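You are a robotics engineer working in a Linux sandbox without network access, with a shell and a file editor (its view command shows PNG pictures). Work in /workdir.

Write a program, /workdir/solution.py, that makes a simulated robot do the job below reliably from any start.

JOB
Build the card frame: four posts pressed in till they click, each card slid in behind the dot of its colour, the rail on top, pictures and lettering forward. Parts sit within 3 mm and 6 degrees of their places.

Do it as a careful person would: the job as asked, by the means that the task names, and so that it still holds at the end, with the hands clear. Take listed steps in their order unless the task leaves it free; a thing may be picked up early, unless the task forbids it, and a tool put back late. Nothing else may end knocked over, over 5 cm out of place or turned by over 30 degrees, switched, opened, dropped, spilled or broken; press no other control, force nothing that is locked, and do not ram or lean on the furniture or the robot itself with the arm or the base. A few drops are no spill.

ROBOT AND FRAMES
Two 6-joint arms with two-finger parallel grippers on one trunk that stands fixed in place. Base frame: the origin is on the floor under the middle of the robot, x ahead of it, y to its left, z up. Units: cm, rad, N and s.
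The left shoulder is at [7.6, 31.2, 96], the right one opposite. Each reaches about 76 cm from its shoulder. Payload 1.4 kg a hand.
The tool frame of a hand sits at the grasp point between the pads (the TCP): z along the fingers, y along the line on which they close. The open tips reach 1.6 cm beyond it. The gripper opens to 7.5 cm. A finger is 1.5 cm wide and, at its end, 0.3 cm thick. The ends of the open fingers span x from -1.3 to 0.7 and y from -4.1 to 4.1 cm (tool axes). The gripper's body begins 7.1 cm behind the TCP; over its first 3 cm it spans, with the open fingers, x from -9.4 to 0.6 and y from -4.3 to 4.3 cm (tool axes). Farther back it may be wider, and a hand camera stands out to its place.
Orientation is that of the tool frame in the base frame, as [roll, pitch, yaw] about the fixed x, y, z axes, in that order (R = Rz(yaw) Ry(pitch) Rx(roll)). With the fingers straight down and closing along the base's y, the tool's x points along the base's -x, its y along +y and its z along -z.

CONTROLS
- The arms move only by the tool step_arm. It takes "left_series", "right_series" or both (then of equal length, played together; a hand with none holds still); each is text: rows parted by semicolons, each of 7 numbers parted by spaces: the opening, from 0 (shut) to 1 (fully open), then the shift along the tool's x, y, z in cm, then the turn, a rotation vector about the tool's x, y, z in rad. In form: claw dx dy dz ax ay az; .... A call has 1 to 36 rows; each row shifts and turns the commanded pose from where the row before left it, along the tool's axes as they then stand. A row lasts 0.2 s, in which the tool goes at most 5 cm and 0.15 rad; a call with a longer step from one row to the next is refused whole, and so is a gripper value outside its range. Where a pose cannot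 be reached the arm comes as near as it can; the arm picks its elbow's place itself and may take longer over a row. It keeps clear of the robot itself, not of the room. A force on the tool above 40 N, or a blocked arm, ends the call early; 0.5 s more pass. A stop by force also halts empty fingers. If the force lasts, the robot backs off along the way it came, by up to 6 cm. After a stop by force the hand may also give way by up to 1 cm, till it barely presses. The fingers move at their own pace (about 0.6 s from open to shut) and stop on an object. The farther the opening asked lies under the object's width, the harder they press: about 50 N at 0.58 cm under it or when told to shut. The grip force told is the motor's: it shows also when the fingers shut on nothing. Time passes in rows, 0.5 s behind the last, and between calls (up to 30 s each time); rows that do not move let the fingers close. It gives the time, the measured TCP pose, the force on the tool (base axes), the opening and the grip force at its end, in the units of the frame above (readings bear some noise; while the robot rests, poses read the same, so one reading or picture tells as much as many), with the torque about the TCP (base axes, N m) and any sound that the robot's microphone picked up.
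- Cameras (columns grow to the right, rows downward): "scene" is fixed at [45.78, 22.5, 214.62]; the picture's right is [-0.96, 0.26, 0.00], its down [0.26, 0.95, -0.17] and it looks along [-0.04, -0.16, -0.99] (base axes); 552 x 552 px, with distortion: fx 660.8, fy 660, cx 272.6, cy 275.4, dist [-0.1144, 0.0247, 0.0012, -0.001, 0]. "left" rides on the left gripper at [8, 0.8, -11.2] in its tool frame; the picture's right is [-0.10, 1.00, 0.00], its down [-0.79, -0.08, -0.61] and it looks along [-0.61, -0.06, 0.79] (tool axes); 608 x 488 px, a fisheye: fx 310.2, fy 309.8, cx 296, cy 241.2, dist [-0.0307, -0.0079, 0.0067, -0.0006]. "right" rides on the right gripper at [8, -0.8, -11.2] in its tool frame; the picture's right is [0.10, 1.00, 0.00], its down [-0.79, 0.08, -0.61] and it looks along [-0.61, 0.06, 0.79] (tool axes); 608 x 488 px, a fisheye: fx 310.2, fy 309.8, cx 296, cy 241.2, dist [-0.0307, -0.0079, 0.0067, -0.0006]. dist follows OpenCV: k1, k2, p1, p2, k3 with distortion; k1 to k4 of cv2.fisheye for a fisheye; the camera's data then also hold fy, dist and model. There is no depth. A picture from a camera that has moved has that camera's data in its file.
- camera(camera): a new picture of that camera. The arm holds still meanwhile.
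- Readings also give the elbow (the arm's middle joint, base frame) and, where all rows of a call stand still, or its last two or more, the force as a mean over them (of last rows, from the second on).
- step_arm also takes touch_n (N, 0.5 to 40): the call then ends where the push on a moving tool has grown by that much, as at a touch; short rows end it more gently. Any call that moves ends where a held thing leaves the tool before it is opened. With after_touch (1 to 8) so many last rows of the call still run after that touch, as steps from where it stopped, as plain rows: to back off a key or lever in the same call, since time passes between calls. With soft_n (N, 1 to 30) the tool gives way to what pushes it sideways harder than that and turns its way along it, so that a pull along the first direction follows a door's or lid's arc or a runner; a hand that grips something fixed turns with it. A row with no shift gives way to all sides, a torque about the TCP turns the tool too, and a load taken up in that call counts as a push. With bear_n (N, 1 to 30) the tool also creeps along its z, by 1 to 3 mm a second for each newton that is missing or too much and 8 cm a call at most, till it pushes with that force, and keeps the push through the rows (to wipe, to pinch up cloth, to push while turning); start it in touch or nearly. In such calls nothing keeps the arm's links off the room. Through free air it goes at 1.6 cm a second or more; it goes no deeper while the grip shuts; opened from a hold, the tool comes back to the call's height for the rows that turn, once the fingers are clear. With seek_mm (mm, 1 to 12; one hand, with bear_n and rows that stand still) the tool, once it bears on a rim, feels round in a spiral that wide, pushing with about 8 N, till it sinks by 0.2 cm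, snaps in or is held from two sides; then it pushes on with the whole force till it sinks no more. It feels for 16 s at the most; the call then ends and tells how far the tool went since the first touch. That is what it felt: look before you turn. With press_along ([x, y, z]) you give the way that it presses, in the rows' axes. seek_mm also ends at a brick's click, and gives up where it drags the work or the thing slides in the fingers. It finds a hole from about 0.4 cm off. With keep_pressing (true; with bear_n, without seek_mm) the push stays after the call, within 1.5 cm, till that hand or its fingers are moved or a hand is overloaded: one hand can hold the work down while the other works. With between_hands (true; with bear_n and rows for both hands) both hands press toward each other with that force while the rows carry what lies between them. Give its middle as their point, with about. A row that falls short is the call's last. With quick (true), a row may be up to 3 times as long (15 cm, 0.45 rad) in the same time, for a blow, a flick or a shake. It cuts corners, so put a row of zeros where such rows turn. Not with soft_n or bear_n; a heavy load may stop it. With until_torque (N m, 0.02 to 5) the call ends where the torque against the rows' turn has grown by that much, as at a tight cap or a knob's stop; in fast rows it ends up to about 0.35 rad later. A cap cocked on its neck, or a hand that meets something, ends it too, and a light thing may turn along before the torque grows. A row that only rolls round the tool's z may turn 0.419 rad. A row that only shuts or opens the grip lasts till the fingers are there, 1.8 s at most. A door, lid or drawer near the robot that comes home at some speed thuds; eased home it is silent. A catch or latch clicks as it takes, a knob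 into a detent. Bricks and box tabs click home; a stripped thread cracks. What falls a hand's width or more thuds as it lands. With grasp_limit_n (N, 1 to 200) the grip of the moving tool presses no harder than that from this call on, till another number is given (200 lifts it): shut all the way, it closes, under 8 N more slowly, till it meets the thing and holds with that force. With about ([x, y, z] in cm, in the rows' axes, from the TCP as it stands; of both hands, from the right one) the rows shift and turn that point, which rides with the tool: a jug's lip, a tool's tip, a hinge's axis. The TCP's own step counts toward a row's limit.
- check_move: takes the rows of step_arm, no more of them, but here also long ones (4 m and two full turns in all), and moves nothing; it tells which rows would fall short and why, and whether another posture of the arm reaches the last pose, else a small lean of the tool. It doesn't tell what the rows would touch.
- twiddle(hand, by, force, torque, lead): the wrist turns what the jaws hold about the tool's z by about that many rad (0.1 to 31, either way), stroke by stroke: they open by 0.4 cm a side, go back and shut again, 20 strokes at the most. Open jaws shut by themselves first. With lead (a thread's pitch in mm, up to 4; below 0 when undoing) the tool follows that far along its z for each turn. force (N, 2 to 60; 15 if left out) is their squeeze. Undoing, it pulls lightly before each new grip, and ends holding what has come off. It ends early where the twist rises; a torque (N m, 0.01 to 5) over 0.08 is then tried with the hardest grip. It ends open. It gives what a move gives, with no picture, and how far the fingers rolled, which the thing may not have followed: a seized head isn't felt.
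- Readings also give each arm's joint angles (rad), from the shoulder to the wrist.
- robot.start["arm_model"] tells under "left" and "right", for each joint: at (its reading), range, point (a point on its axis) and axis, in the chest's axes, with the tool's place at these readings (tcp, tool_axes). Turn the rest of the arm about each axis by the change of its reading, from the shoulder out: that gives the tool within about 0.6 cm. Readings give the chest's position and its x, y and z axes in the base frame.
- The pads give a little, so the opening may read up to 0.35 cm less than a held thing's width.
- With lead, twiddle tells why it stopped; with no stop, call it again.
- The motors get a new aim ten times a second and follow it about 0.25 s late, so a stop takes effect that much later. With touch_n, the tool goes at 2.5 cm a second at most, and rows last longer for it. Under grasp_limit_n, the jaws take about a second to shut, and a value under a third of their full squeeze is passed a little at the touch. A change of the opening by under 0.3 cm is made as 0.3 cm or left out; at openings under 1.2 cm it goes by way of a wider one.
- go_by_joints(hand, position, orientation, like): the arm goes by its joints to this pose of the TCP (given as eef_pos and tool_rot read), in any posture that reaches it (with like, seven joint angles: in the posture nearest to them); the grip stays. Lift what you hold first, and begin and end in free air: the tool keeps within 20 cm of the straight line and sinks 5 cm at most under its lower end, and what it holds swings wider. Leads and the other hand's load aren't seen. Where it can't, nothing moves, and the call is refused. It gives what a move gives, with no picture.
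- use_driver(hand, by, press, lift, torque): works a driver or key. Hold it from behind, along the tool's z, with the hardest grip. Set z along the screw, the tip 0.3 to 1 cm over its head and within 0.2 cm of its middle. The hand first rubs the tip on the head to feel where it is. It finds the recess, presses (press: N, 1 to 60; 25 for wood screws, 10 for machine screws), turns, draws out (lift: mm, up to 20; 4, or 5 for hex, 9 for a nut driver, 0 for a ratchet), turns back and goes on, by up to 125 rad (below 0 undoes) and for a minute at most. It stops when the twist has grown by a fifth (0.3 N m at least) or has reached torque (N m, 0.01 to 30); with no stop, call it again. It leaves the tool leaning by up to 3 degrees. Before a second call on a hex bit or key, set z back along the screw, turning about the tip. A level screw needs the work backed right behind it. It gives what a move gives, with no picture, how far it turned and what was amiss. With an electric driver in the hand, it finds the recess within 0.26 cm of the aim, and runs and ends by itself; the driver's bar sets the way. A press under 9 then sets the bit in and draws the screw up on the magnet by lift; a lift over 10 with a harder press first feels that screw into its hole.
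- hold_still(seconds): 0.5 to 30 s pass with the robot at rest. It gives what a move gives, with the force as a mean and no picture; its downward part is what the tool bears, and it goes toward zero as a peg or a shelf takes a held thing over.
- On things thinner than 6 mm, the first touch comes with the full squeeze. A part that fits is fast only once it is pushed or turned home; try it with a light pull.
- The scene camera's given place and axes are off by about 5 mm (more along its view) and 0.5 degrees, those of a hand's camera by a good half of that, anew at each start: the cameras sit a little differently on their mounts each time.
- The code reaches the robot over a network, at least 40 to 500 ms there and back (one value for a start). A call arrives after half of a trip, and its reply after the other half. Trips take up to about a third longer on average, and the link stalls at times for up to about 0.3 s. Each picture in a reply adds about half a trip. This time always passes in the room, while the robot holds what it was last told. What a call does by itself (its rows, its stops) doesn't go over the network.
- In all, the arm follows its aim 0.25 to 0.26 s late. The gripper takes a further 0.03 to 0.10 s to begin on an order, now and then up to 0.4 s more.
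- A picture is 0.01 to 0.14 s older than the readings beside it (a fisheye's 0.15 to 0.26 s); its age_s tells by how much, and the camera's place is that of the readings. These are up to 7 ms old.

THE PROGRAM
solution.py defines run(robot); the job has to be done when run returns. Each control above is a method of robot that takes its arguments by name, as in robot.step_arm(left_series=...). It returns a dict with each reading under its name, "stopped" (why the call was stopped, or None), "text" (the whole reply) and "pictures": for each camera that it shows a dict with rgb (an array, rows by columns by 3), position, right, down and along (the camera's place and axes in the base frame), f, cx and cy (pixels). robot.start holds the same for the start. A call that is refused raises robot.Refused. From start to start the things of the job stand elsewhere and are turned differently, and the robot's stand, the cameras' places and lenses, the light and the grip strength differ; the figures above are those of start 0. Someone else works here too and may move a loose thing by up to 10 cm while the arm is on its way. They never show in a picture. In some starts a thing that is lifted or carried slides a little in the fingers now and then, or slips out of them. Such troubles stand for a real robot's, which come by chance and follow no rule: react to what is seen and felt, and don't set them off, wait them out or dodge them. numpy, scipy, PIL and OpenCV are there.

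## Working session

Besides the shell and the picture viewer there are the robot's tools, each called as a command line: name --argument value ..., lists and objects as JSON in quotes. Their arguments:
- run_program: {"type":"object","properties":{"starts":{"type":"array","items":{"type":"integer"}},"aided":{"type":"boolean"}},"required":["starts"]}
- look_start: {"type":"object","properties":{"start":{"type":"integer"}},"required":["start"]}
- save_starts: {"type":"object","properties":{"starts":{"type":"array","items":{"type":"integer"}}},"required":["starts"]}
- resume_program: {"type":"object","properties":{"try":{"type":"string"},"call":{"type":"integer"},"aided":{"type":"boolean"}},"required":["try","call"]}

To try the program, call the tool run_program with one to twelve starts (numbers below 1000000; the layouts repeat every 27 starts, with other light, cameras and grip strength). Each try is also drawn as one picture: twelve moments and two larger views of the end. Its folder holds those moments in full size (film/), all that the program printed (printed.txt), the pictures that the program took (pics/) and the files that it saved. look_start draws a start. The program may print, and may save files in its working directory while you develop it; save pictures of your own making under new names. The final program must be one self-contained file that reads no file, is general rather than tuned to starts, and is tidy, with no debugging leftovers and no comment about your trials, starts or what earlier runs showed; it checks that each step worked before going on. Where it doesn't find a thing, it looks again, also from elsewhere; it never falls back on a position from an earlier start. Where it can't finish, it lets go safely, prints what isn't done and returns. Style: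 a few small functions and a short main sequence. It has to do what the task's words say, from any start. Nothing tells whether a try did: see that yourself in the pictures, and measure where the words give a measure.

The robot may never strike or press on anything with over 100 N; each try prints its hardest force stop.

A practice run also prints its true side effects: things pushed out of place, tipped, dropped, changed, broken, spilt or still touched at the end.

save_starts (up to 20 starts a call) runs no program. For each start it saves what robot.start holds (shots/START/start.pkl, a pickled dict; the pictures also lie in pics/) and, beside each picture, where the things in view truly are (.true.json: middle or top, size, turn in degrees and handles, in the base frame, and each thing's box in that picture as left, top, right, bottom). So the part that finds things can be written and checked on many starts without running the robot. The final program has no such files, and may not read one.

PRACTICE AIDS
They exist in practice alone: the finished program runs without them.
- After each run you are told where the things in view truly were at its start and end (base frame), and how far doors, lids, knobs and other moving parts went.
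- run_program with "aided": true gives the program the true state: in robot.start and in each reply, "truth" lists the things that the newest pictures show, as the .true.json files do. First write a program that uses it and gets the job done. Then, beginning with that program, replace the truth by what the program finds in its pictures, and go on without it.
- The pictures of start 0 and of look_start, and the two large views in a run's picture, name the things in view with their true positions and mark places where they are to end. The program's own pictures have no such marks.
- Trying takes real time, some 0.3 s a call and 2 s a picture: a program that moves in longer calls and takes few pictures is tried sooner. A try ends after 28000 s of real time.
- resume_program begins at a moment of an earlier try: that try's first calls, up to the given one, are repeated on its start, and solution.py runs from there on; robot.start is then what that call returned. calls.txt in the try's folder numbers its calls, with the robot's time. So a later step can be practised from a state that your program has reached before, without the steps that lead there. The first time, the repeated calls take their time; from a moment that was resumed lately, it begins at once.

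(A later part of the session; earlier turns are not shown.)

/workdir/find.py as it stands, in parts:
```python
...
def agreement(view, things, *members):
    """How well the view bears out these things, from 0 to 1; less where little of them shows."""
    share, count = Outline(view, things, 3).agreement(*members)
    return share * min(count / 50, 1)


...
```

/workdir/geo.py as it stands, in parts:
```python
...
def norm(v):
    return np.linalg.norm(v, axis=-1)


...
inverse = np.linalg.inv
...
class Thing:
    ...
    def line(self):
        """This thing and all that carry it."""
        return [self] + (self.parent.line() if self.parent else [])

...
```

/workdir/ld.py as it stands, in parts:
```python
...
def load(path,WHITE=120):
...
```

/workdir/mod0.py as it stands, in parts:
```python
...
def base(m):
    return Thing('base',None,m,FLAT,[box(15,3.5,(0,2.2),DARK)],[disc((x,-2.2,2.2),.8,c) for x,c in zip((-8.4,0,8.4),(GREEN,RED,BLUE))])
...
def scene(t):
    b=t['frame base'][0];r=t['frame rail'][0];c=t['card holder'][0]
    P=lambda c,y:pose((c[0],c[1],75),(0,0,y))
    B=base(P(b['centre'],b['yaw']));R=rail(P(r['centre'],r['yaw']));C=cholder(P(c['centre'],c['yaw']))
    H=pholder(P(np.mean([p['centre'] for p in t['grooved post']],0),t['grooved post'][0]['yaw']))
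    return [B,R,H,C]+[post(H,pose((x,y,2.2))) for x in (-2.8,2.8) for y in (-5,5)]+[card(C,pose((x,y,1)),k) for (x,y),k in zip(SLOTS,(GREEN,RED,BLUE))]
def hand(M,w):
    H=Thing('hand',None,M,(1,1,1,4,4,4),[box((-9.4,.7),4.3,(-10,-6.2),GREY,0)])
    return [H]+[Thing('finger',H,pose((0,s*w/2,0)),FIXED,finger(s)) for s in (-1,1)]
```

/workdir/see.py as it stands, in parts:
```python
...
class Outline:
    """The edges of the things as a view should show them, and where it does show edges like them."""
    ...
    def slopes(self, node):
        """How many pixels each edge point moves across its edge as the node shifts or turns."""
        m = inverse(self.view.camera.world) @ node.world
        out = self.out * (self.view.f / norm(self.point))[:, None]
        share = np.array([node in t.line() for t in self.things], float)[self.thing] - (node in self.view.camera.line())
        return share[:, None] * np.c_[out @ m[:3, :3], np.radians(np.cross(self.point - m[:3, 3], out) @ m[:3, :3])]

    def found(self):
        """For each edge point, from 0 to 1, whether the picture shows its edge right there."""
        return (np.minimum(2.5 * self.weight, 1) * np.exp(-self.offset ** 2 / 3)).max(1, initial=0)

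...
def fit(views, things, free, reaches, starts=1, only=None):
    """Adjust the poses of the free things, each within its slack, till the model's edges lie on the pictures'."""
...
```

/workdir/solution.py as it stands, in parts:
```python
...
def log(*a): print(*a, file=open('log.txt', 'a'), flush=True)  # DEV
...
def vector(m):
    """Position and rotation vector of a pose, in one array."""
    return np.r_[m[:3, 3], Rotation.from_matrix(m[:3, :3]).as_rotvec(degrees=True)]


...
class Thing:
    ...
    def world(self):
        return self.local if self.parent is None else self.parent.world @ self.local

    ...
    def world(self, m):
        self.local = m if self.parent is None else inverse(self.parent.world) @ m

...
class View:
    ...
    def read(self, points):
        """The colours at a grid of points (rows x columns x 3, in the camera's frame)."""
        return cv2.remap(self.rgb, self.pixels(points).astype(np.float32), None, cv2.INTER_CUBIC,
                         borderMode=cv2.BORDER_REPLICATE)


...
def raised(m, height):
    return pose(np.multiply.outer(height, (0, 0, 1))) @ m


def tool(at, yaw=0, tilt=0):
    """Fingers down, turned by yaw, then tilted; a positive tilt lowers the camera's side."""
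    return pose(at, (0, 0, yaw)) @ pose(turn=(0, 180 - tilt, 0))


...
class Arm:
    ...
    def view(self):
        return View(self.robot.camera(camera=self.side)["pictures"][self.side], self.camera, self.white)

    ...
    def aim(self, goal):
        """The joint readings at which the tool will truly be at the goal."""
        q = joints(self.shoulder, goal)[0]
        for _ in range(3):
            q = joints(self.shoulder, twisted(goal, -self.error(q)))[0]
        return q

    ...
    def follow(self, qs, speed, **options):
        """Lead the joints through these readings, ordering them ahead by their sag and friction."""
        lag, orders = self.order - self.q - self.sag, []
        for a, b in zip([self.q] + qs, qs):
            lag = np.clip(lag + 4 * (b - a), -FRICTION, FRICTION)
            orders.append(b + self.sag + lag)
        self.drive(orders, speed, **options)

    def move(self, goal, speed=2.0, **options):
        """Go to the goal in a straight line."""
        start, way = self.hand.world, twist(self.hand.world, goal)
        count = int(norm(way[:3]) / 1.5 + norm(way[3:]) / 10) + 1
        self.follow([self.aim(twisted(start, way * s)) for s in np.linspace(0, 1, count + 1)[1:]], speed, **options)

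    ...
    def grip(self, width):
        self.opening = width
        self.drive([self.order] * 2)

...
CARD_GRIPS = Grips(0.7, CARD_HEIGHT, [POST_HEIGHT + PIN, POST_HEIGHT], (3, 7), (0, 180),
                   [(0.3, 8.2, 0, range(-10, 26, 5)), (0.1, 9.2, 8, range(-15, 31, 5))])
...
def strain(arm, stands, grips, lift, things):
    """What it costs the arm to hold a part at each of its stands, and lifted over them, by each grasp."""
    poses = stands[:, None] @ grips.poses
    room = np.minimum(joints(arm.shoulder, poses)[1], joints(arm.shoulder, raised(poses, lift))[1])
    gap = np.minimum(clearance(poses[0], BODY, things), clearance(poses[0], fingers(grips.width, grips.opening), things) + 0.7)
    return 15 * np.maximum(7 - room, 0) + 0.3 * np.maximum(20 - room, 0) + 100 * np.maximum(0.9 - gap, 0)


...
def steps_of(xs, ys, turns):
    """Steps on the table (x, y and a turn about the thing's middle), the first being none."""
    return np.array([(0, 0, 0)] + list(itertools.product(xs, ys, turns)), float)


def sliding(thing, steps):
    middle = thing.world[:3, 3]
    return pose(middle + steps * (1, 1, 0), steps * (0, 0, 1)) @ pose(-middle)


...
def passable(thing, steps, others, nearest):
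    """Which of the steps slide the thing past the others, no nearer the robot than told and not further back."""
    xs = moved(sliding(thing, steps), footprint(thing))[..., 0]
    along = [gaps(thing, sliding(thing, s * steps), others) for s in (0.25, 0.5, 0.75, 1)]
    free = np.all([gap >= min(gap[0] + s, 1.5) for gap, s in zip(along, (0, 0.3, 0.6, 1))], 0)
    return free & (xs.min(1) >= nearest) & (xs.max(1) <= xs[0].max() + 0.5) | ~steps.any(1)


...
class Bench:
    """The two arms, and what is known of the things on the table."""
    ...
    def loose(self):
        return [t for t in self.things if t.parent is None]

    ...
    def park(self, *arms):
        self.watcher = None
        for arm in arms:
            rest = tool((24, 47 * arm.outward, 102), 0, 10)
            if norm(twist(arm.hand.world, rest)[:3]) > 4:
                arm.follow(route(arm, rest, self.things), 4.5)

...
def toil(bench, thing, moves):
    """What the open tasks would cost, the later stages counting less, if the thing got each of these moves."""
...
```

```bash
cd /workdir && cp sol_019.py solution.py && cat > st.py <<'E'
import pickle,sys,numpy as np
import solution as S
from solution import *
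S.log=print
class U(pickle.Unpickler):
    def persistent_load(self,k): return getattr(S,k)
    def find_class(self,m,n): return getattr(S,n) if hasattr(S,n) and 'numpy' not in m else super().find_class(m,n)
def state(p): return U(open(p,'rb')).load()
E
cat > t33.py <<'E'
from st import *
b=state('runs/019_start3/state_333.pkl')
for task in b.stages[1]:
    p=task.parts[0]; g=b.base.world@task.seats[0]
    print(task.name,vector(p.world),vector(g))
    for a in b.arms:
        lift=np.maximum(CARD_GRIPS.above,CARD_GRIPS.rims[0]+1)
        pk=strain(a,p.world[None],CARD_GRIPS,CARD_GRIPS.above,[t for t in b.things if t is not p])[0]
        pl=strain(a,g[None],CARD_GRIPS,lift,[t for t in b.things if t is not p])[0]
        print(a.side,'pick',pk.round(0),'\n   place',pl.round(0))
steps=steps_of(range(-4, 1), (-1, 0, 1), range(-18, 19, 6))
ok=passable(b.card_holder,steps,[t for t in b.loose() if t is not b.card_holder],b.nearest-2.5)
print(ok.sum(),steps[ok], toil(b,b.card_holder,sliding(b.card_holder,steps[ok])))
E
python3 t33.py
```

```text
the green card [ 55.74 -17.91  76.    -0.    -0.   -93.34] [ 36.66  15.48  77.2    0.     0.   -84.7 ]
left pick [1498. 1421. 1342. 1261. 1180. 1097. 1014.  931. 1583. 1507. 1429. 1350. 1269. 1187. 1105. 1022.  938.  854.  863.  943. 1025. 1108. 1191. 1275. 1359. 1443.  779.  857.  936. 1018. 1100. 1184. 1267.
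 1351. 1435. 1518.] 
   place [ 72.  21.   3.   2.   2.   1.   0.   0. 164. 111.  60.  10.   3.   2.   1.   1.   0.   0.   4.  20.  55.  92. 131. 173. 217. 263.   3.   3.  15.  50.  87. 127. 169. 213. 259. 328.]
right pick [  4.  34.  71. 174. 265. 290. 318. 348.   3.   4.  32.  67. 163. 265. 290. 317. 348. 381. 281. 243. 208. 191. 175. 100.  67.  36. 326. 286. 248. 210. 190. 174. 103.  69.  38.   8.] 
   place [ 388.  399.  414.  481.  574.  666.  754.  841.  377.  385.  397.  412.  502.  594.  684.  772.  857.  938.  895.  817.  735.  650.  562.  471.  378.  283. 1002.  928.  851.  770.  686.  598.  508.
  415.  320.  222.]
the red card [ 49.89 -15.16  76.    -0.    -0.   -93.34] [ 37.43   7.12  77.2    0.     0.   -84.7 ]
left pick [1147. 1068.  986.  904.  820.  735.  649.  563. 1234. 1156. 1076.  995.  912.  828.  742.  656.  570.  483.  492.  575.  660.  745.  832.  918. 1005. 1090.  404.  485.  568.  652.  738.  824.  910.
  996. 1082. 1166.] 
   place [249. 160.  77.   4.   2.   1.   0.   0. 425. 306. 209. 122.  42.   3.   2.   0.   0.   0. 190. 214. 241. 271. 302. 337. 373. 412. 164. 186. 210. 237. 267. 299. 333. 370. 448. 565.]
right pick [  2.   2.   3.   3.   4.  36.  90. 179.   1.   2.   2.   3.   3.   4.  33.  85. 172. 281.  86.   7.   3.   2.   1.   0.   0.   0. 205.  94.  13.   3.   2.   1.   0.   0.   0.   0.] 
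   place [270. 287. 306. 444. 489. 534. 581. 629. 254. 267. 284. 333. 460. 504. 549. 595. 643. 692. 519. 451. 379. 315. 275. 235.  67.   4. 619. 554. 487. 416. 342. 288. 248. 155.  23.   3.]
the blue card [ 43.76 -17.21  76.    -0.    -0.   -93.34] [ 38.21  -1.25  77.2    0.     0.   -84.7 ]
left pick [1028.  941.  853.  763.  670.  577.  483.  387. 1121. 1037.  951.  862.  771.  679.  585.  491.  395.  300.  374.  401.  494.  589.  683.  778.  871.  964.  358.  348.  393.  486.  580.  675.  769.
  862.  955. 1045.] 
   place [466. 424. 382. 340.  95.   3.   1.   0. 522. 479. 437. 395. 353. 167.  17.   2.   0.   0. 347. 363. 383. 406. 431. 577. 624. 673. 330. 343. 360. 380. 403. 428. 592. 639. 688. 737.]
right pick [  1.   2.   3.   3.   4.  38.  78. 121.   1.   1.   2.   2.   3.   4.  34.  74. 117. 164.  25.   0.   0.   0.   0.   0.   0.   0.  19.   1.   0.   0.   0.   0.   0.   0.   0.   0.] 
   place [121. 144. 169. 197. 234. 343. 487. 642.  98. 118. 140. 165. 193. 276. 392. 614. 657. 701. 468. 434. 250. 137.  45.   3.   2.   0. 517. 482. 448. 357. 199.  95.   7.   2.   1.   0.]
70 [[  0.   0.   0.]
 [ -4.  -1. -12.]
 [ -4.  -1.  -6.]
 [ -4.  -1.   0.]
 [ -4.  -1.   6.]
 [ -4.  -1.  12.]
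 [ -4.  -1.  18.]
 [ -4.   0.  -6.]
 [ -4.   0.   0.]
 [ -4.   0.   6.]
 [ -4.   0.  12.]
 [ -4.   0.  18.]
 [ -4.   1.   6.]
 [ -4.   1.  12.]
 [ -4.   1.  18.]
 [ -3.  -1. -18.]
 [ -3.  -1. -12.]
 [ -3.  -1.  -6.]
 [ -3.  -1.   0.]
 [ -3.  -1.   6.]
 [ -3.  -1.  12.]
 [ -3.  -1.  18.]
 [ -3.   0.  -6.]
 [ -3.   0.   0.]
 [ -3.   0.   6.]
 [ -3.   0.  12.]
 [ -3.   0.  18.]
 [ -3.   1.   6.]
 [ -3.   1.  12.]
 [ -3.   1.  18.]
 [ -2.  -1. -18.]
 [ -2.  -1. -12.]
 [ -2.  -1.  -6.]
 [ -2.  -1.   0.]
 [ -2.  -1.   6.]
 [ -2.  -1.  12.]
 [ -2.  -1.  18.]
 [ -2.   0.  -6.]
 [ -2.   0.   0.]
 [ -2.   0.   6.]
 [ -2.   0.  12.]
 [ -2.   0.  18.]
 [ -2.   1.   6.]
 [ -2.   1.  12.]
 [ -2.   1.  18.]
 [ -1.  -1. -18.]
 [ -1.  -1. -12.]
 [ -1.  -1.  -6.]
 [ -1.  -1.   0.]
 [ -1.  -1.   6.]
 [ -1.  -1.  12.]
 [ -1.  -1.  18.]
 [ -1.   0.  -6.]
 [ -1.   0.   0.]
 [ -1.   0.   6.]
 [ -1.   0.  12.]
 [ -1.   0.  18.]
 [ -1.   1.   0.]
 [ -1.   1.   6.]
 [ -1.   1.  12.]
 [ -1.   1.  18.]
 [  0.  -1.   0.]
 [  0.  -1.   6.]
 [  0.  -1.  12.]
 [  0.   0.   0.]
 [  0.   0.   6.]
 [  0.   0.  12.]
 [  0.   1.   0.]
 [  0.   1.   6.]
 [  0.   1.  12.]] [186.85 182.26 182.26 182.26 182.62 183.28 184.24 182.26 182.26 182.66 183.33 184.18 182.72 183.39 184.13 182.26 182.26 182.26 182.56 183.25 183.9  203.72 182.26 182.59 183.29 183.96 201.66 183.35
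 184.02 200.39 182.26 182.26 182.47 183.19 183.88 189.21 240.84 182.5  183.22 183.92 191.81 240.7  183.98 195.   242.04 182.26 182.36 183.1  183.82 188.05 220.94 300.99 183.13 183.85 190.18 221.62
 297.04 183.9  192.92 224.47 293.04 185.09 218.29 283.   186.85 220.18 278.84 189.25 222.62 274.63]
```

```bash
cd /workdir && cat > t34.py <<'E'
from ld import *
for n in range(45,75):
    b=load('runs/019_start3/%03d.pkl'%n)
    c=max(b.cards,key=lambda c:c.world[0,3])
    o=Outline(b.view,b.scene,3); a=o.agreement(c)
    if a[1]>20:
        l=c.local; c.slack=(0.2,0.05,0.02,3,0.5,0.5)
        fit([b.view],b.scene,[c],(16,8,3),starts=4,only=c)
        print(n,'%.2f %d'%a,'%.2f'%Outline(b.view,b.scene,3).agreement(c)[0],vector(inverse(l)@c.local), vector(b.hand.world)[:3])
E
python3 t34.py; grep -E "^(TASK|DRAG|look)" runs/019_start3/log.txt | awk '{print $1,$2,$3}' | sed -n '48,85p' | tr '\n' ';'
```

```text
49 0.88 72 0.89 [ 0.    0.01  0.    0.37 -0.32  0.28] [48.89 10.43 90.86]
50 0.77 58 0.79 [ 0.07 -0.    0.   -0.44 -0.06 -0.06] [49.05 10.91 82.47]
51 0.80 88 0.87 [ 0.11 -0.   -0.   -1.23  0.18  0.19] [36.84 11.31 89.97]
52 0.81 82 0.83 [ 0.01  0.01 -0.   -0.   -0.25 -0.48] [ 43.63 -17.67  89.17]
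53 0.83 83 0.87 [-0.01  0.01 -0.   -0.33 -0.24 -0.51] [ 43.74 -17.63  84.66]
54 0.83 83 0.87 [-0.    0.01 -0.   -0.24 -0.14 -0.53] [ 43.74 -17.52  84.11]
60 0.10 87 0.10 [ 0.04 -0.   -0.    0.53  0.01  0.02] [32.08 16.84 96.06]
61 0.91 80 0.95 [ 0.03  0.   -0.01 -0.04 -0.43 -0.28] [ 49.98 -15.13  90.2 ]
62 0.78 82 0.82 [ 0.01  0.01 -0.01  0.03 -0.14 -0.46] [ 50.05 -15.09  85.32]
63 0.81 82 0.87 [ 0.02  0.01 -0.01 -0.09 -0.27 -0.43] [ 49.86 -15.62  83.78]
65 0.77 61 0.80 [ 0.11 -0.    0.   -0.46 -0.    0.1 ] [37.17 25.41 95.65]
67 0.79 53 0.82 [ 0.12 -0.    0.   -0.82  0.07  0.06] [37.16 25.41 95.67]
69 0.22 107 0.23 [ 0.01  0.   -0.    0.7   0.01  0.1 ] [37.15 25.42 95.66]
73 0.21 55 0.79 [-0.11 -0.04  0.   -4.13  0.04 -0.46] [ 53.38 -18.41  85.38]
74 0.71 106 0.90 [ 0.02  0.    0.   -4.75  0.06 -0.11] [0. 0. 0.]
look 43 l;look 44 l;look 45 l;look 46 l;look 47 l;look 48 l;DRAG base [;look 49 l;look 50 l;look 51 l;TASK the blue;look 52 r;look 53 r;look 54 r;look 55 r;look 56 l;look 57 r;look 58 l;look 59 r;look 60 l;TASK the red;look 61 r;look 62 r;look 63 r;look 64 r;look 65 l;look 66 r;look 67 l;look 68 r;look 69 l;DRAG base [;look 70 l;look 71 l;look 72 l;TASK the green;look 73 r;look 74 None;TASK the green;
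```

```bash
cd /workdir && python3 -c "
import json,glob
t=json.load(open(glob.glob('shots/7/pics/*scene*.true.json')[0])); print(json.dumps(t)[:900])
import pickle
print({tuple(pickle.load(open('shots/%d/start.pkl'%s,'rb'))['chest position']) for s in range(27)})
"; ls shots/7/pics; cat t24.py | head -50
```

```text
{"time_s": 0.0, "things": [{"name": "frame base", "centre": [41.9, -14.2, 76.1], "size": [30.0, 7.0, 2.2], "yaw": -81.0, "tilt": 0, "foot_top_z": [75.0, 77.2], "box": [278, 244, 365, 305]}, {"name": "prize card", "centre": [42.9, -38.9, 81.1], "size": [7.4, 0.7, 10.2], "yaw": -80.0, "tilt": 0, "foot_top_z": [76.0, 86.2], "box": [422, 326, 465, 342]}, {"name": "prize card", "centre": [36.6, -37.6, 81.1], "size": [7.4, 0.7, 10.2], "yaw": -80.0, "tilt": 0, "foot_top_z": [76.0, 86.2], "box": [408, 348, 446, 363]}, {"name": "prize card", "centre": [31.1, -41.0, 81.1], "size": [7.4, 0.7, 10.2], "yaw": -80.0, "tilt": 0, "foot_top_z": [76.0, 86.2], "box": [404, 377, 446, 394]}, {"name": "frame rail", "centre": [30.3, -11.1, 75.8], "size": [30.0, 2.4, 1.7], "yaw": -97.0, "tilt": 0, "foot_top_z": [75.0, 76.7], "box": [251, 275, 361, 360]}, {"name": "grooved post", "centre": [36.4, 13.5, 82.4], "si
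{(-0.0, 0.0, 96.01), (0.0, -0.0, 96.0), (0.01, 0.0, 96.02), (0.02, 0.01, 96.0), (-0.01, 0.01, 96.0), (-0.0, -0.0, 95.99), (0.0, -0.01, 95.98), (0.0, 0.01, 96.0), (-0.01, 0.0, 96.01), (-0.02, -0.01, 96.0), (0.02, -0.0, 95.98), (-0.0, -0.01, 96.0), (0.0, 0.01, 95.99), (0.03, -0.0, 96.01), (0.01, 0.01, 96.01), (-0.01, 0.01, 96.01), (0.01, -0.0, 95.99), (-0.02, 0.0, 96.01), (0.0, -0.01, 95.99)}
000_left.json
000_left.png
000_left.true.json
000_right.json
000_right.png
000_right.true.json
000_scene.json
000_scene.png
000_scene.true.json
from dd import *
from plan import *
import types,time,sys
arms=[types.SimpleNamespace(shoulder=np.array((6,y,96.)),side=s) for y,s in ((30,'L'),(-30,'R'))]
for s in map(int,sys.argv[1:]) if sys.argv[1:] else range(27):
    t0=time.time();T=scene(dv.truth(s));B,R,H,C=T[:4];P=T[4:8];K=T[8:]
    near=min(footprint(t)[:,0].min() for t in T[:4])
    stages=[[(P,[pose((x,0,DECK),(0,0,a)) for a in (0,180)],POST_GRIPS) for x in SOCKETS],[([k],[pose((x,0,DECK))],CARD_GRIPS) for k,x in zip(K,(8.4,0,-8.4))],[([R],[pose((0,0,12.6))],RAIL_GRIPS)]]
    out='%2d'%s;handles=[];moved_c=False;parked=False
    def total(thing,moves):
        return sum((1 if st is stage else .4)*least(prices(arms,parts,B.world@np.array(seats),grips,T,moves if thing in parts[0].line() else STAY,moves if thing is B else STAY)) for st in stages for parts,seats,grips in st)
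    def best_shift(thing,steps,hs,grips,others):
        steps=steps[passable(thing,steps,others,near-3)];moves=sliding(thing,steps)
        hp=np.array([least(prices(arms,[h],[h.world],grips,T,after=moves)) for h in hs]).min(0)
        c=total(thing,moves)+(.3*hp+8+.5*norm(steps*(1,1,.2)))*steps.any(1)
        return steps,c
    for stage in stages:
      while stage:
        if handles and max(cheapest(arms,parts,B.world@np.array(seats),grips,T).price for parts,seats,grips in stage)>15:
            steps,c=best_shift(B,shifts(B,np.arange(-18,1,1.5),np.arange(-9,10,1.5),range(-24,25,8))[0],handles,HANDLE_GRIPS,[H,C])
            ok=passable(B,steps,[H,C]+[R]*(R.parent is None),near-3)
            if c[ok].min()>c.min()+30 and not parked:
                st,mv=shifts(R,near+np.arange(1,16,2)-R.world[0,3],np.arange(30,75,3)-R.world[1,3],[a+b for a in (0,180) for b in range(-30,31,15)])
                g=(abs(st).sum(1)>0)&(gaps(R,mv,[H,C,B])>2.5)&(moved(mv,footprint(R))[...,0].min(1)>near)&(moved(mv,footprint(R))[...,0].max(1)<near+18);mv=np.r_[STAY,mv[g]];st=np.r_[st[:1],st[g]]
                top=sliding(B,steps[c.argmin()])@B.world@pose((0,0,12.6))
                cc=least(prices(arms,[R],[R.world],RAIL_GRIPS,T,after=mv))+least(prices(arms,[R],[top],RAIL_GRIPS,[t for t in T if t is not B],before=mv));cc[0]=1e9
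                R.world=mv[cc.argmin()]@R.world;out+=' park(%d %d %d:%d)'%(*R.world[:2,3],st[cc.argmin()][2],cc.min());parked=True
                ok=passable(B,steps,[H,C,R],near-3)
            i=np.where(ok,c,1e9).argmin()
            if i: B.world=sliding(B,steps[i])@B.world;out+=' B(%d %d %d)'%(*B.world[:2,3],steps[i][2])
            if not moved_c and stage is stages[1]:
                steps,c=best_shift(C,shifts(C,range(-4,1),(-1,0,1),range(-18,19,6))[0],[k for k in K if k.parent is C],CARD_GRIPS,[H,B,R])
                i=c.argmin()
                if c[i]<c[0]-40: C.world=sliding(C,steps[i])@C.world;out+=' C(%d %d %d)'%tuple(steps[i]);moved_c=True
        ways=[cheapest(arms,parts,B.world@np.array(seats),grips,T) for parts,seats,grips in stage]
        i=int(np.argmin([w.price+(0 if handles else 4*abs(t[1][0][0,3])) for w,t in zip(ways,stage)]));w=ways[i];parts,seats,grips=stage.pop(i)
        w.part.parent=B;w.part.local=seats[w.goal]
        if parts is P: P.remove(w.part);handles.append(w.part)
        out+=' %s%d'%(w.arm.side,w.price)
      out+=' |'
    print(out,'%.0fs'%(time.time()-t0),flush=True)
```

```bash
cd /workdir && python3 - <<'E'
src=open('sol_019.py').read()
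src+='''

class Shim:
    def __init__(self, robot):
        self.r = robot
        pics = {}
        for k in ("scene", "left", "right"):
            self.start = robot.camera(camera=k); pics.update(self.start["pictures"])
        self.start["pictures"] = pics
        self.start.setdefault("chest position", (0, 0, 96))
    def __getattr__(self, k): return getattr(self.r, k)

def run(robot):
    robot = Shim(robot)
    log([t for t in robot.start["truth"] if "rail" in t["name"]])
    b = Bench(robot)
    a = b.arms[0]
    a.grip(7.5)
    a.move(raised(a.hand.world, 4))
    b.park(*b.arms)
    robot.camera(camera="scene")
    for at, yaw, tilt in (((25, 18, 97), -15, 25), ((33, 0, 84), 0, 20), ((38, 0, 86), -90, 15)):
        a.follow([a.aim(tool((28, 15, 97), 0, 25)), a.aim(raised(tool(at, yaw, tilt), 8)), a.aim(tool(at, yaw, tilt))], 4)
        a.view()
'''
open('solution.py','w').write(src)
E
```

```text
(no output)
```

resume_program --try "runs/019_start5" --call 81 --aided true

```text
start 5: the program crashed; ended at 133 s after 3 calls; force stops 0; side effects: none; picture: runs/021_start5/film.png
truly, at the start (base frame, cm): frame base middle [52.2, -3.5, 76.1], turned -98.0 degrees; prize card middle [50.7, -28.6, 81.1], turned -83.0 degrees; prize card middle [44.4, -26.9, 81.1], turned -83.0 degrees; prize card middle [38.8, -30.0, 81.1], turned -83.0 degrees; frame rail middle [36.8, -3.8, 75.8], turned -92.0 degrees; grooved post middle [42.2, 25.0, 82.4], turned -78.0 degrees; grooved post middle [52.0, 27.1, 82.4], turned -78.0 degrees; grooved post middle [43.3, 19.5, 82.4], turned -78.0 degrees; grooved post middle [53.1, 21.6, 82.4], turned -78.0 degrees; card holder middle [44.6, -28.1, 76.3], turned -83.0 degrees; block battery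 middle [63.5, -18.5, 75.8], turned -90.0 degrees; plastic drawer tag middle [62.0, -28.0, 75.3], turned -90.0 degrees; battery tester test button middle [67.7, -9.0, 77.8], slid to -0.0 (shut 0.0, open 0.3); post holder middle [47.7, 23.3, 76.1], turned -78.0 degrees; block battery middle [68.5, -18.5, 75.8], turned -90.0 degrees; tag printer clear button middle [67.4, -28.2, 78.8], slid to -0.0 (shut 0.0, open 0.3)
truly, at the end (base frame, cm): frame base middle [52.2, -3.5, 76.1], turned -98.0 degrees; prize card middle [50.7, -28.6, 81.1], turned -83.0 degrees; prize card middle [44.4, -26.9, 81.1], turned -83.0 degrees; prize card middle [38.8, -30.0, 81.1], turned -83.0 degrees; frame rail middle [35.4, -4.4, 76.2], turned -94.0 degrees; grooved post middle [52.7, 0.6, 82.5], turned -98.0 degrees; grooved post middle [52.0, 27.1, 82.4], turned -78.0 degrees; grooved post middle [43.3, 19.5, 82.4], turned -78.0 degrees; grooved post middle [53.1, 21.6, 82.4], turned -78.0 degrees; card holder middle [44.6, -28.1, 76.3], turned -83.0 degrees; post holder middle [47.7, 23.3, 76.1], turned -78.0 degrees; battery tester test button middle [67.7, -9.0, 77.8], slid to -0.0 (shut 0.0, open 0.3); block battery middle [63.5, -18.5, 75.8], turned -90.0 degrees; colored pencil middle [69.0, 6.4, 83.3], turned 0.0 degrees; colored pencil middle [71.5, 2.1, 83.3], turned 0.0 degrees; pencil cup middle [71.5, 5.0, 79.0], turned 0.0 degrees
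truly, parts that move: battery tester test button slides from 0 (shut) to 3 (open) mm: -0 at the start, -0 to -0 on the way, -0 at the end; tag printer clear button slides from 0 (shut) to 3 (open) mm: -0 at the start, -0 to -0 on the way, -0 at the end
Traceback (most recent call last):
  File "solution.py", line 1292, in run
    b = Bench(robot)
  File "solution.py", line 797, in __init__
    self.robot, self.arms = robot, [Arm(robot, side) for side in ("left", "right")]
                                    ~~~^^^^^^^^^^^^^
  File "solution.py", line 533, in __init__
    self.note(robot.start)
    ~~~~~~~~~^^^^^^^^^^^^^
  File "solution.py", line 541, in note
    m = pose(reply[self.side + "_eef_pos"])
             ~~~~~^^^^^^^^^^^^^^^^^^^^^^^^
KeyError: 'left_eef_pos'
```

```bash
cd /workdir && sed -i 's/            self.start = robot.camera(camera=k); pics.update(self.start\["pictures"\])/            r = robot.camera(camera=k); pics.update(r["pictures"]); self.start = dict(robot.start, truth=r["truth"])/' solution.py
```

```text
(no output)
```

resume_program --try "runs/019_start5" --call 81 --aided true

```text
start 5: the program ran to its end; ended at 154 s after 13 calls; force stops 0; side effects: none; picture: runs/022_start5/film.png
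truly, at the start (base frame, cm): frame base middle [52.2, -3.5, 76.1], turned -98.0 degrees; prize card middle [50.7, -28.6, 81.1], turned -83.0 degrees; prize card middle [44.4, -26.9, 81.1], turned -83.0 degrees; prize card middle [38.8, -30.0, 81.1], turned -83.0 degrees; frame rail middle [36.8, -3.8, 75.8], turned -92.0 degrees; grooved post middle [42.2, 25.0, 82.4], turned -78.0 degrees; grooved post middle [52.0, 27.1, 82.4], turned -78.0 degrees; grooved post middle [43.3, 19.5, 82.4], turned -78.0 degrees; grooved post middle [53.1, 21.6, 82.4], turned -78.0 degrees; card holder middle [44.6, -28.1, 76.3], turned -83.0 degrees; block battery middle [63.5, -18.5, 75.8], turned -90.0 degrees; plastic drawer tag middle [62.0, -28.0, 75.3], turned -90.0 degrees; battery tester test button middle [67.7, -9.0, 77.8], slid to -0.0 (shut 0.0, open 0.3); post holder middle [47.7, 23.3, 76.1], turned -78.0 degrees; block battery middle [68.5, -18.5, 75.8], turned -90.0 degrees; tag printer clear button middle [67.4, -28.2, 78.8], slid to -0.0 (shut 0.0, open 0.3)
truly, at the end (base frame, cm): frame base middle [52.2, -3.5, 76.1], turned -98.0 degrees; prize card middle [50.7, -28.6, 81.1], turned -83.0 degrees; prize card middle [44.4, -26.9, 81.1], turned -83.0 degrees; prize card middle [38.8, -30.0, 81.1], turned -83.0 degrees; frame rail middle [35.4, -4.4, 76.2], turned -94.0 degrees; grooved post middle [52.7, 0.6, 82.5], turned -98.0 degrees; grooved post middle [52.0, 27.1, 82.4], turned -78.0 degrees; grooved post middle [43.3, 19.5, 82.4], turned -78.0 degrees; grooved post middle [53.1, 21.6, 82.4], turned -78.0 degrees; post holder middle [47.7, 23.3, 76.1], turned -78.0 degrees; card holder middle [44.6, -28.1, 76.3], turned -83.0 degrees; colored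 pencil middle [69.0, 6.4, 83.3], turned 0.0 degrees; battery tester test button middle [67.7, -9.0, 77.8], slid to -0.0 (shut 0.0, open 0.3); block battery middle [63.5, -18.5, 75.8], turned -90.0 degrees; colored pencil middle [71.5, 2.1, 83.3], turned 0.0 degrees; pencil cup middle [71.5, 5.0, 79.0], turned 0.0 degrees
truly, parts that move: battery tester test button slides from 0 (shut) to 3 (open) mm: -0 at the start, -0 to -0 on the way, -0 at the end; tag printer clear button slides from 0 (shut) to 3 (open) mm: -0 at the start, -0 to -0 on the way, -0 at the end
```

```bash
cd /workdir && cat runs/022_start5/log.txt; ls runs/022_start5/pics/*.png; python3 - <<'E'
import cv2,numpy as np,glob
f=sorted(glob.glob('runs/022_start5/pics/*left.png'))[-3:]
s=cv2.imread(sorted(glob.glob('runs/022_start5/pics/*scene.png'))[-1])[200:444,100:404]
ims=[cv2.imread(x) for x in f]+[cv2.resize(s,(608,488),interpolation=cv2.INTER_CUBIC)]
cv2.imwrite('v/a.jpg',cv2.resize(np.vstack([np.hstack(ims[:2]),np.hstack(ims[2:])]),None,fx=1.3,fy=1.3,interpolation=cv2.INTER_CUBIC))
E
```

```text
[{'name': 'frame rail', 'centre': [35.4, -4.4, 76.2], 'size': [30.0, 2.4, 1.7], 'yaw': -94.0, 'tilt': 90, 'foot_top_z': [75.0, 77.4]}]
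runs/022_start5/pics/102_scene.png
runs/022_start5/pics/103_left.png
runs/022_start5/pics/104_right.png
runs/022_start5/pics/109_scene.png
runs/022_start5/pics/111_left.png
runs/022_start5/pics/114_left.png
runs/022_start5/pics/116_left.png
```

View /workdir/v/a.jpg

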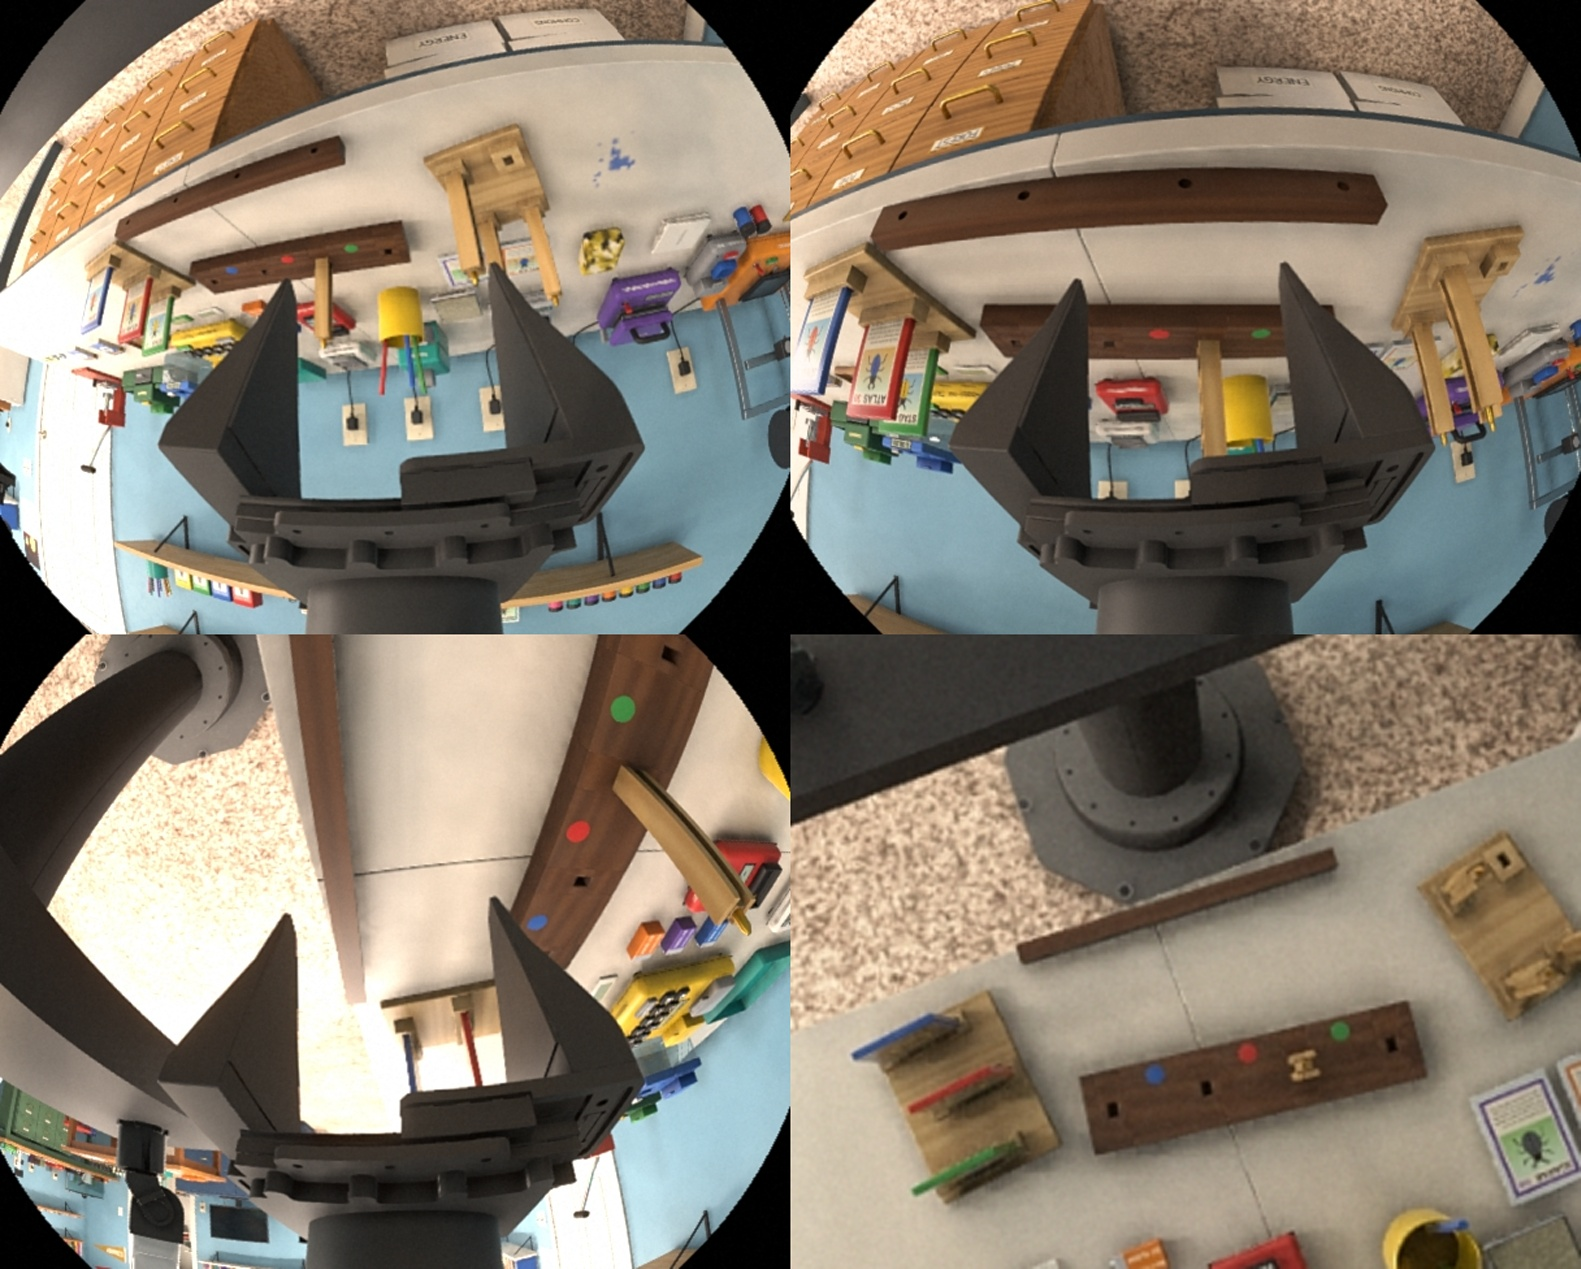

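```bash
cd /workdir && cat > t35.py <<'E'
from ld import *
import glob,re
def sup(o,t,sl):
    w=np.minimum(norm(o.slopes(t)*sl),30)*o.counts
    return (o.found()@w+30)/(w.sum()+30)
res=[]
for d in sorted(glob.glob('runs/019_start*')+glob.glob('runs/018_start*')):
    try: L=open(d+'/log.txt').read().splitlines()
    except: continue
    for i,l in enumerate(L):
        m=re.match(r'look (\d+) [lr] t\d+ \S+ \d+ (rail|post|card|base) ',l)
        if not m: continue
        b=load(d+'/%03d.pkl'%int(m[1]))
        if b.load is not None and m[2]!='base': continue
        if m[2] in('rail','base'): t=getattr(b,m[2])
        else: t=min(b.posts if m[2]=='post' else b.cards,key=lambda t:norm(t.world[:2,3]-b.hand.world[:2,3]))
        o=Outline(b.view,b.scene,3); r=t.line()[-1]
        res.append((m[2],d[5:],m[1],sup(o,r,(1,0,0,0,0,0)),sup(o,r,(0,1,1,0,0,0)),sup(o,t,(1,1,0,0,0,0)),t.parent and t.parent.name))
for k in('rail','base','post','card'):
    R=[r for r in res if r[0]==k]
    print(k,len(R),np.percentile([r[3:6] for r in R],[5,25,50],axis=0).T)
    for r in sorted(R,key=lambda r:min(r[3:6]))[:9]: print('  ',r[1],r[2],np.array(r[3:6]),r[6])
E
python3 t35.py
```

```text
rail 59 [[0.32 0.66 0.81]
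 [0.48 0.61 0.78]
 [0.5  0.64 0.76]]
   018_start5 16 [0.08 0.04 0.04] None
   019_start8 16 [0.23 0.34 0.37] None
   019_start8 14 [0.28 0.57 0.61] None
   019_start8 15 [0.33 0.43 0.47] None
   019_start5 18 [0.57 0.48 0.51] None
   019_start5 17 [0.6  0.51 0.53] None
   019_start10 43 [0.6  0.53 0.58] None
   019_start0 15 [0.64 0.54 0.57] None
   019_start8 20 [0.63 0.55 0.58] None
base 292 [[0.74 0.83 0.87]
 [0.75 0.85 0.9 ]
 [0.76 0.85 0.9 ]]
   018_start2 73 [0.5  0.64 0.63] None
   018_start2 85 [0.69 0.58 0.61] None
   019_start4 43 [0.7  0.59 0.63] None
   018_start2 87 [0.7  0.6  0.62] None
   018_start2 74 [0.72 0.65 0.68] None
   018_start2 71 [0.67 0.75 0.75] None
   019_start4 41 [0.79 0.67 0.71] None
   019_start3 72 [0.68 0.69 0.7 ] None
   018_start2 72 [0.72 0.68 0.7 ] None
post 187 [[0.81 0.86 0.9 ]
 [0.74 0.82 0.86]
 [0.51 0.83 0.89]]
   019_start0 23 [0.85 0.74 0.39] post holder
   019_start0 29 [0.85 0.73 0.4 ] post holder
   019_start0 32 [0.86 0.73 0.4 ] post holder
   019_start0 41 [0.86 0.73 0.4 ] post holder
   019_start0 38 [0.85 0.73 0.41] post holder
   019_start0 35 [0.86 0.73 0.41] post holder
   019_start8 38 [0.84 0.76 0.41] post holder
   019_start0 47 [0.86 0.74 0.41] post holder
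   019_start0 44 [0.86 0.73 0.42] post holder
card 92 [[0.75 0.81 0.84]
 [0.62 0.78 0.81]
 [0.22 0.7  0.75]]
   019_start3 79 [0.82 0.61 0.19] card holder
   019_start3 81 [0.82 0.6  0.2 ] card holder
   019_start3 77 [0.82 0.61 0.2 ] card holder
   019_start3 83 [0.82 0.61 0.21] card holder
   019_start3 75 [0.82 0.62 0.22] card holder
   019_start3 85 [0.85 0.62 0.23] card holder
   019_start3 73 [0.85 0.63 0.23] card holder
   018_start2 89 [0.71 0.65 0.57] base
   018_start1 50 [0.85 0.73 0.59] card holder
```

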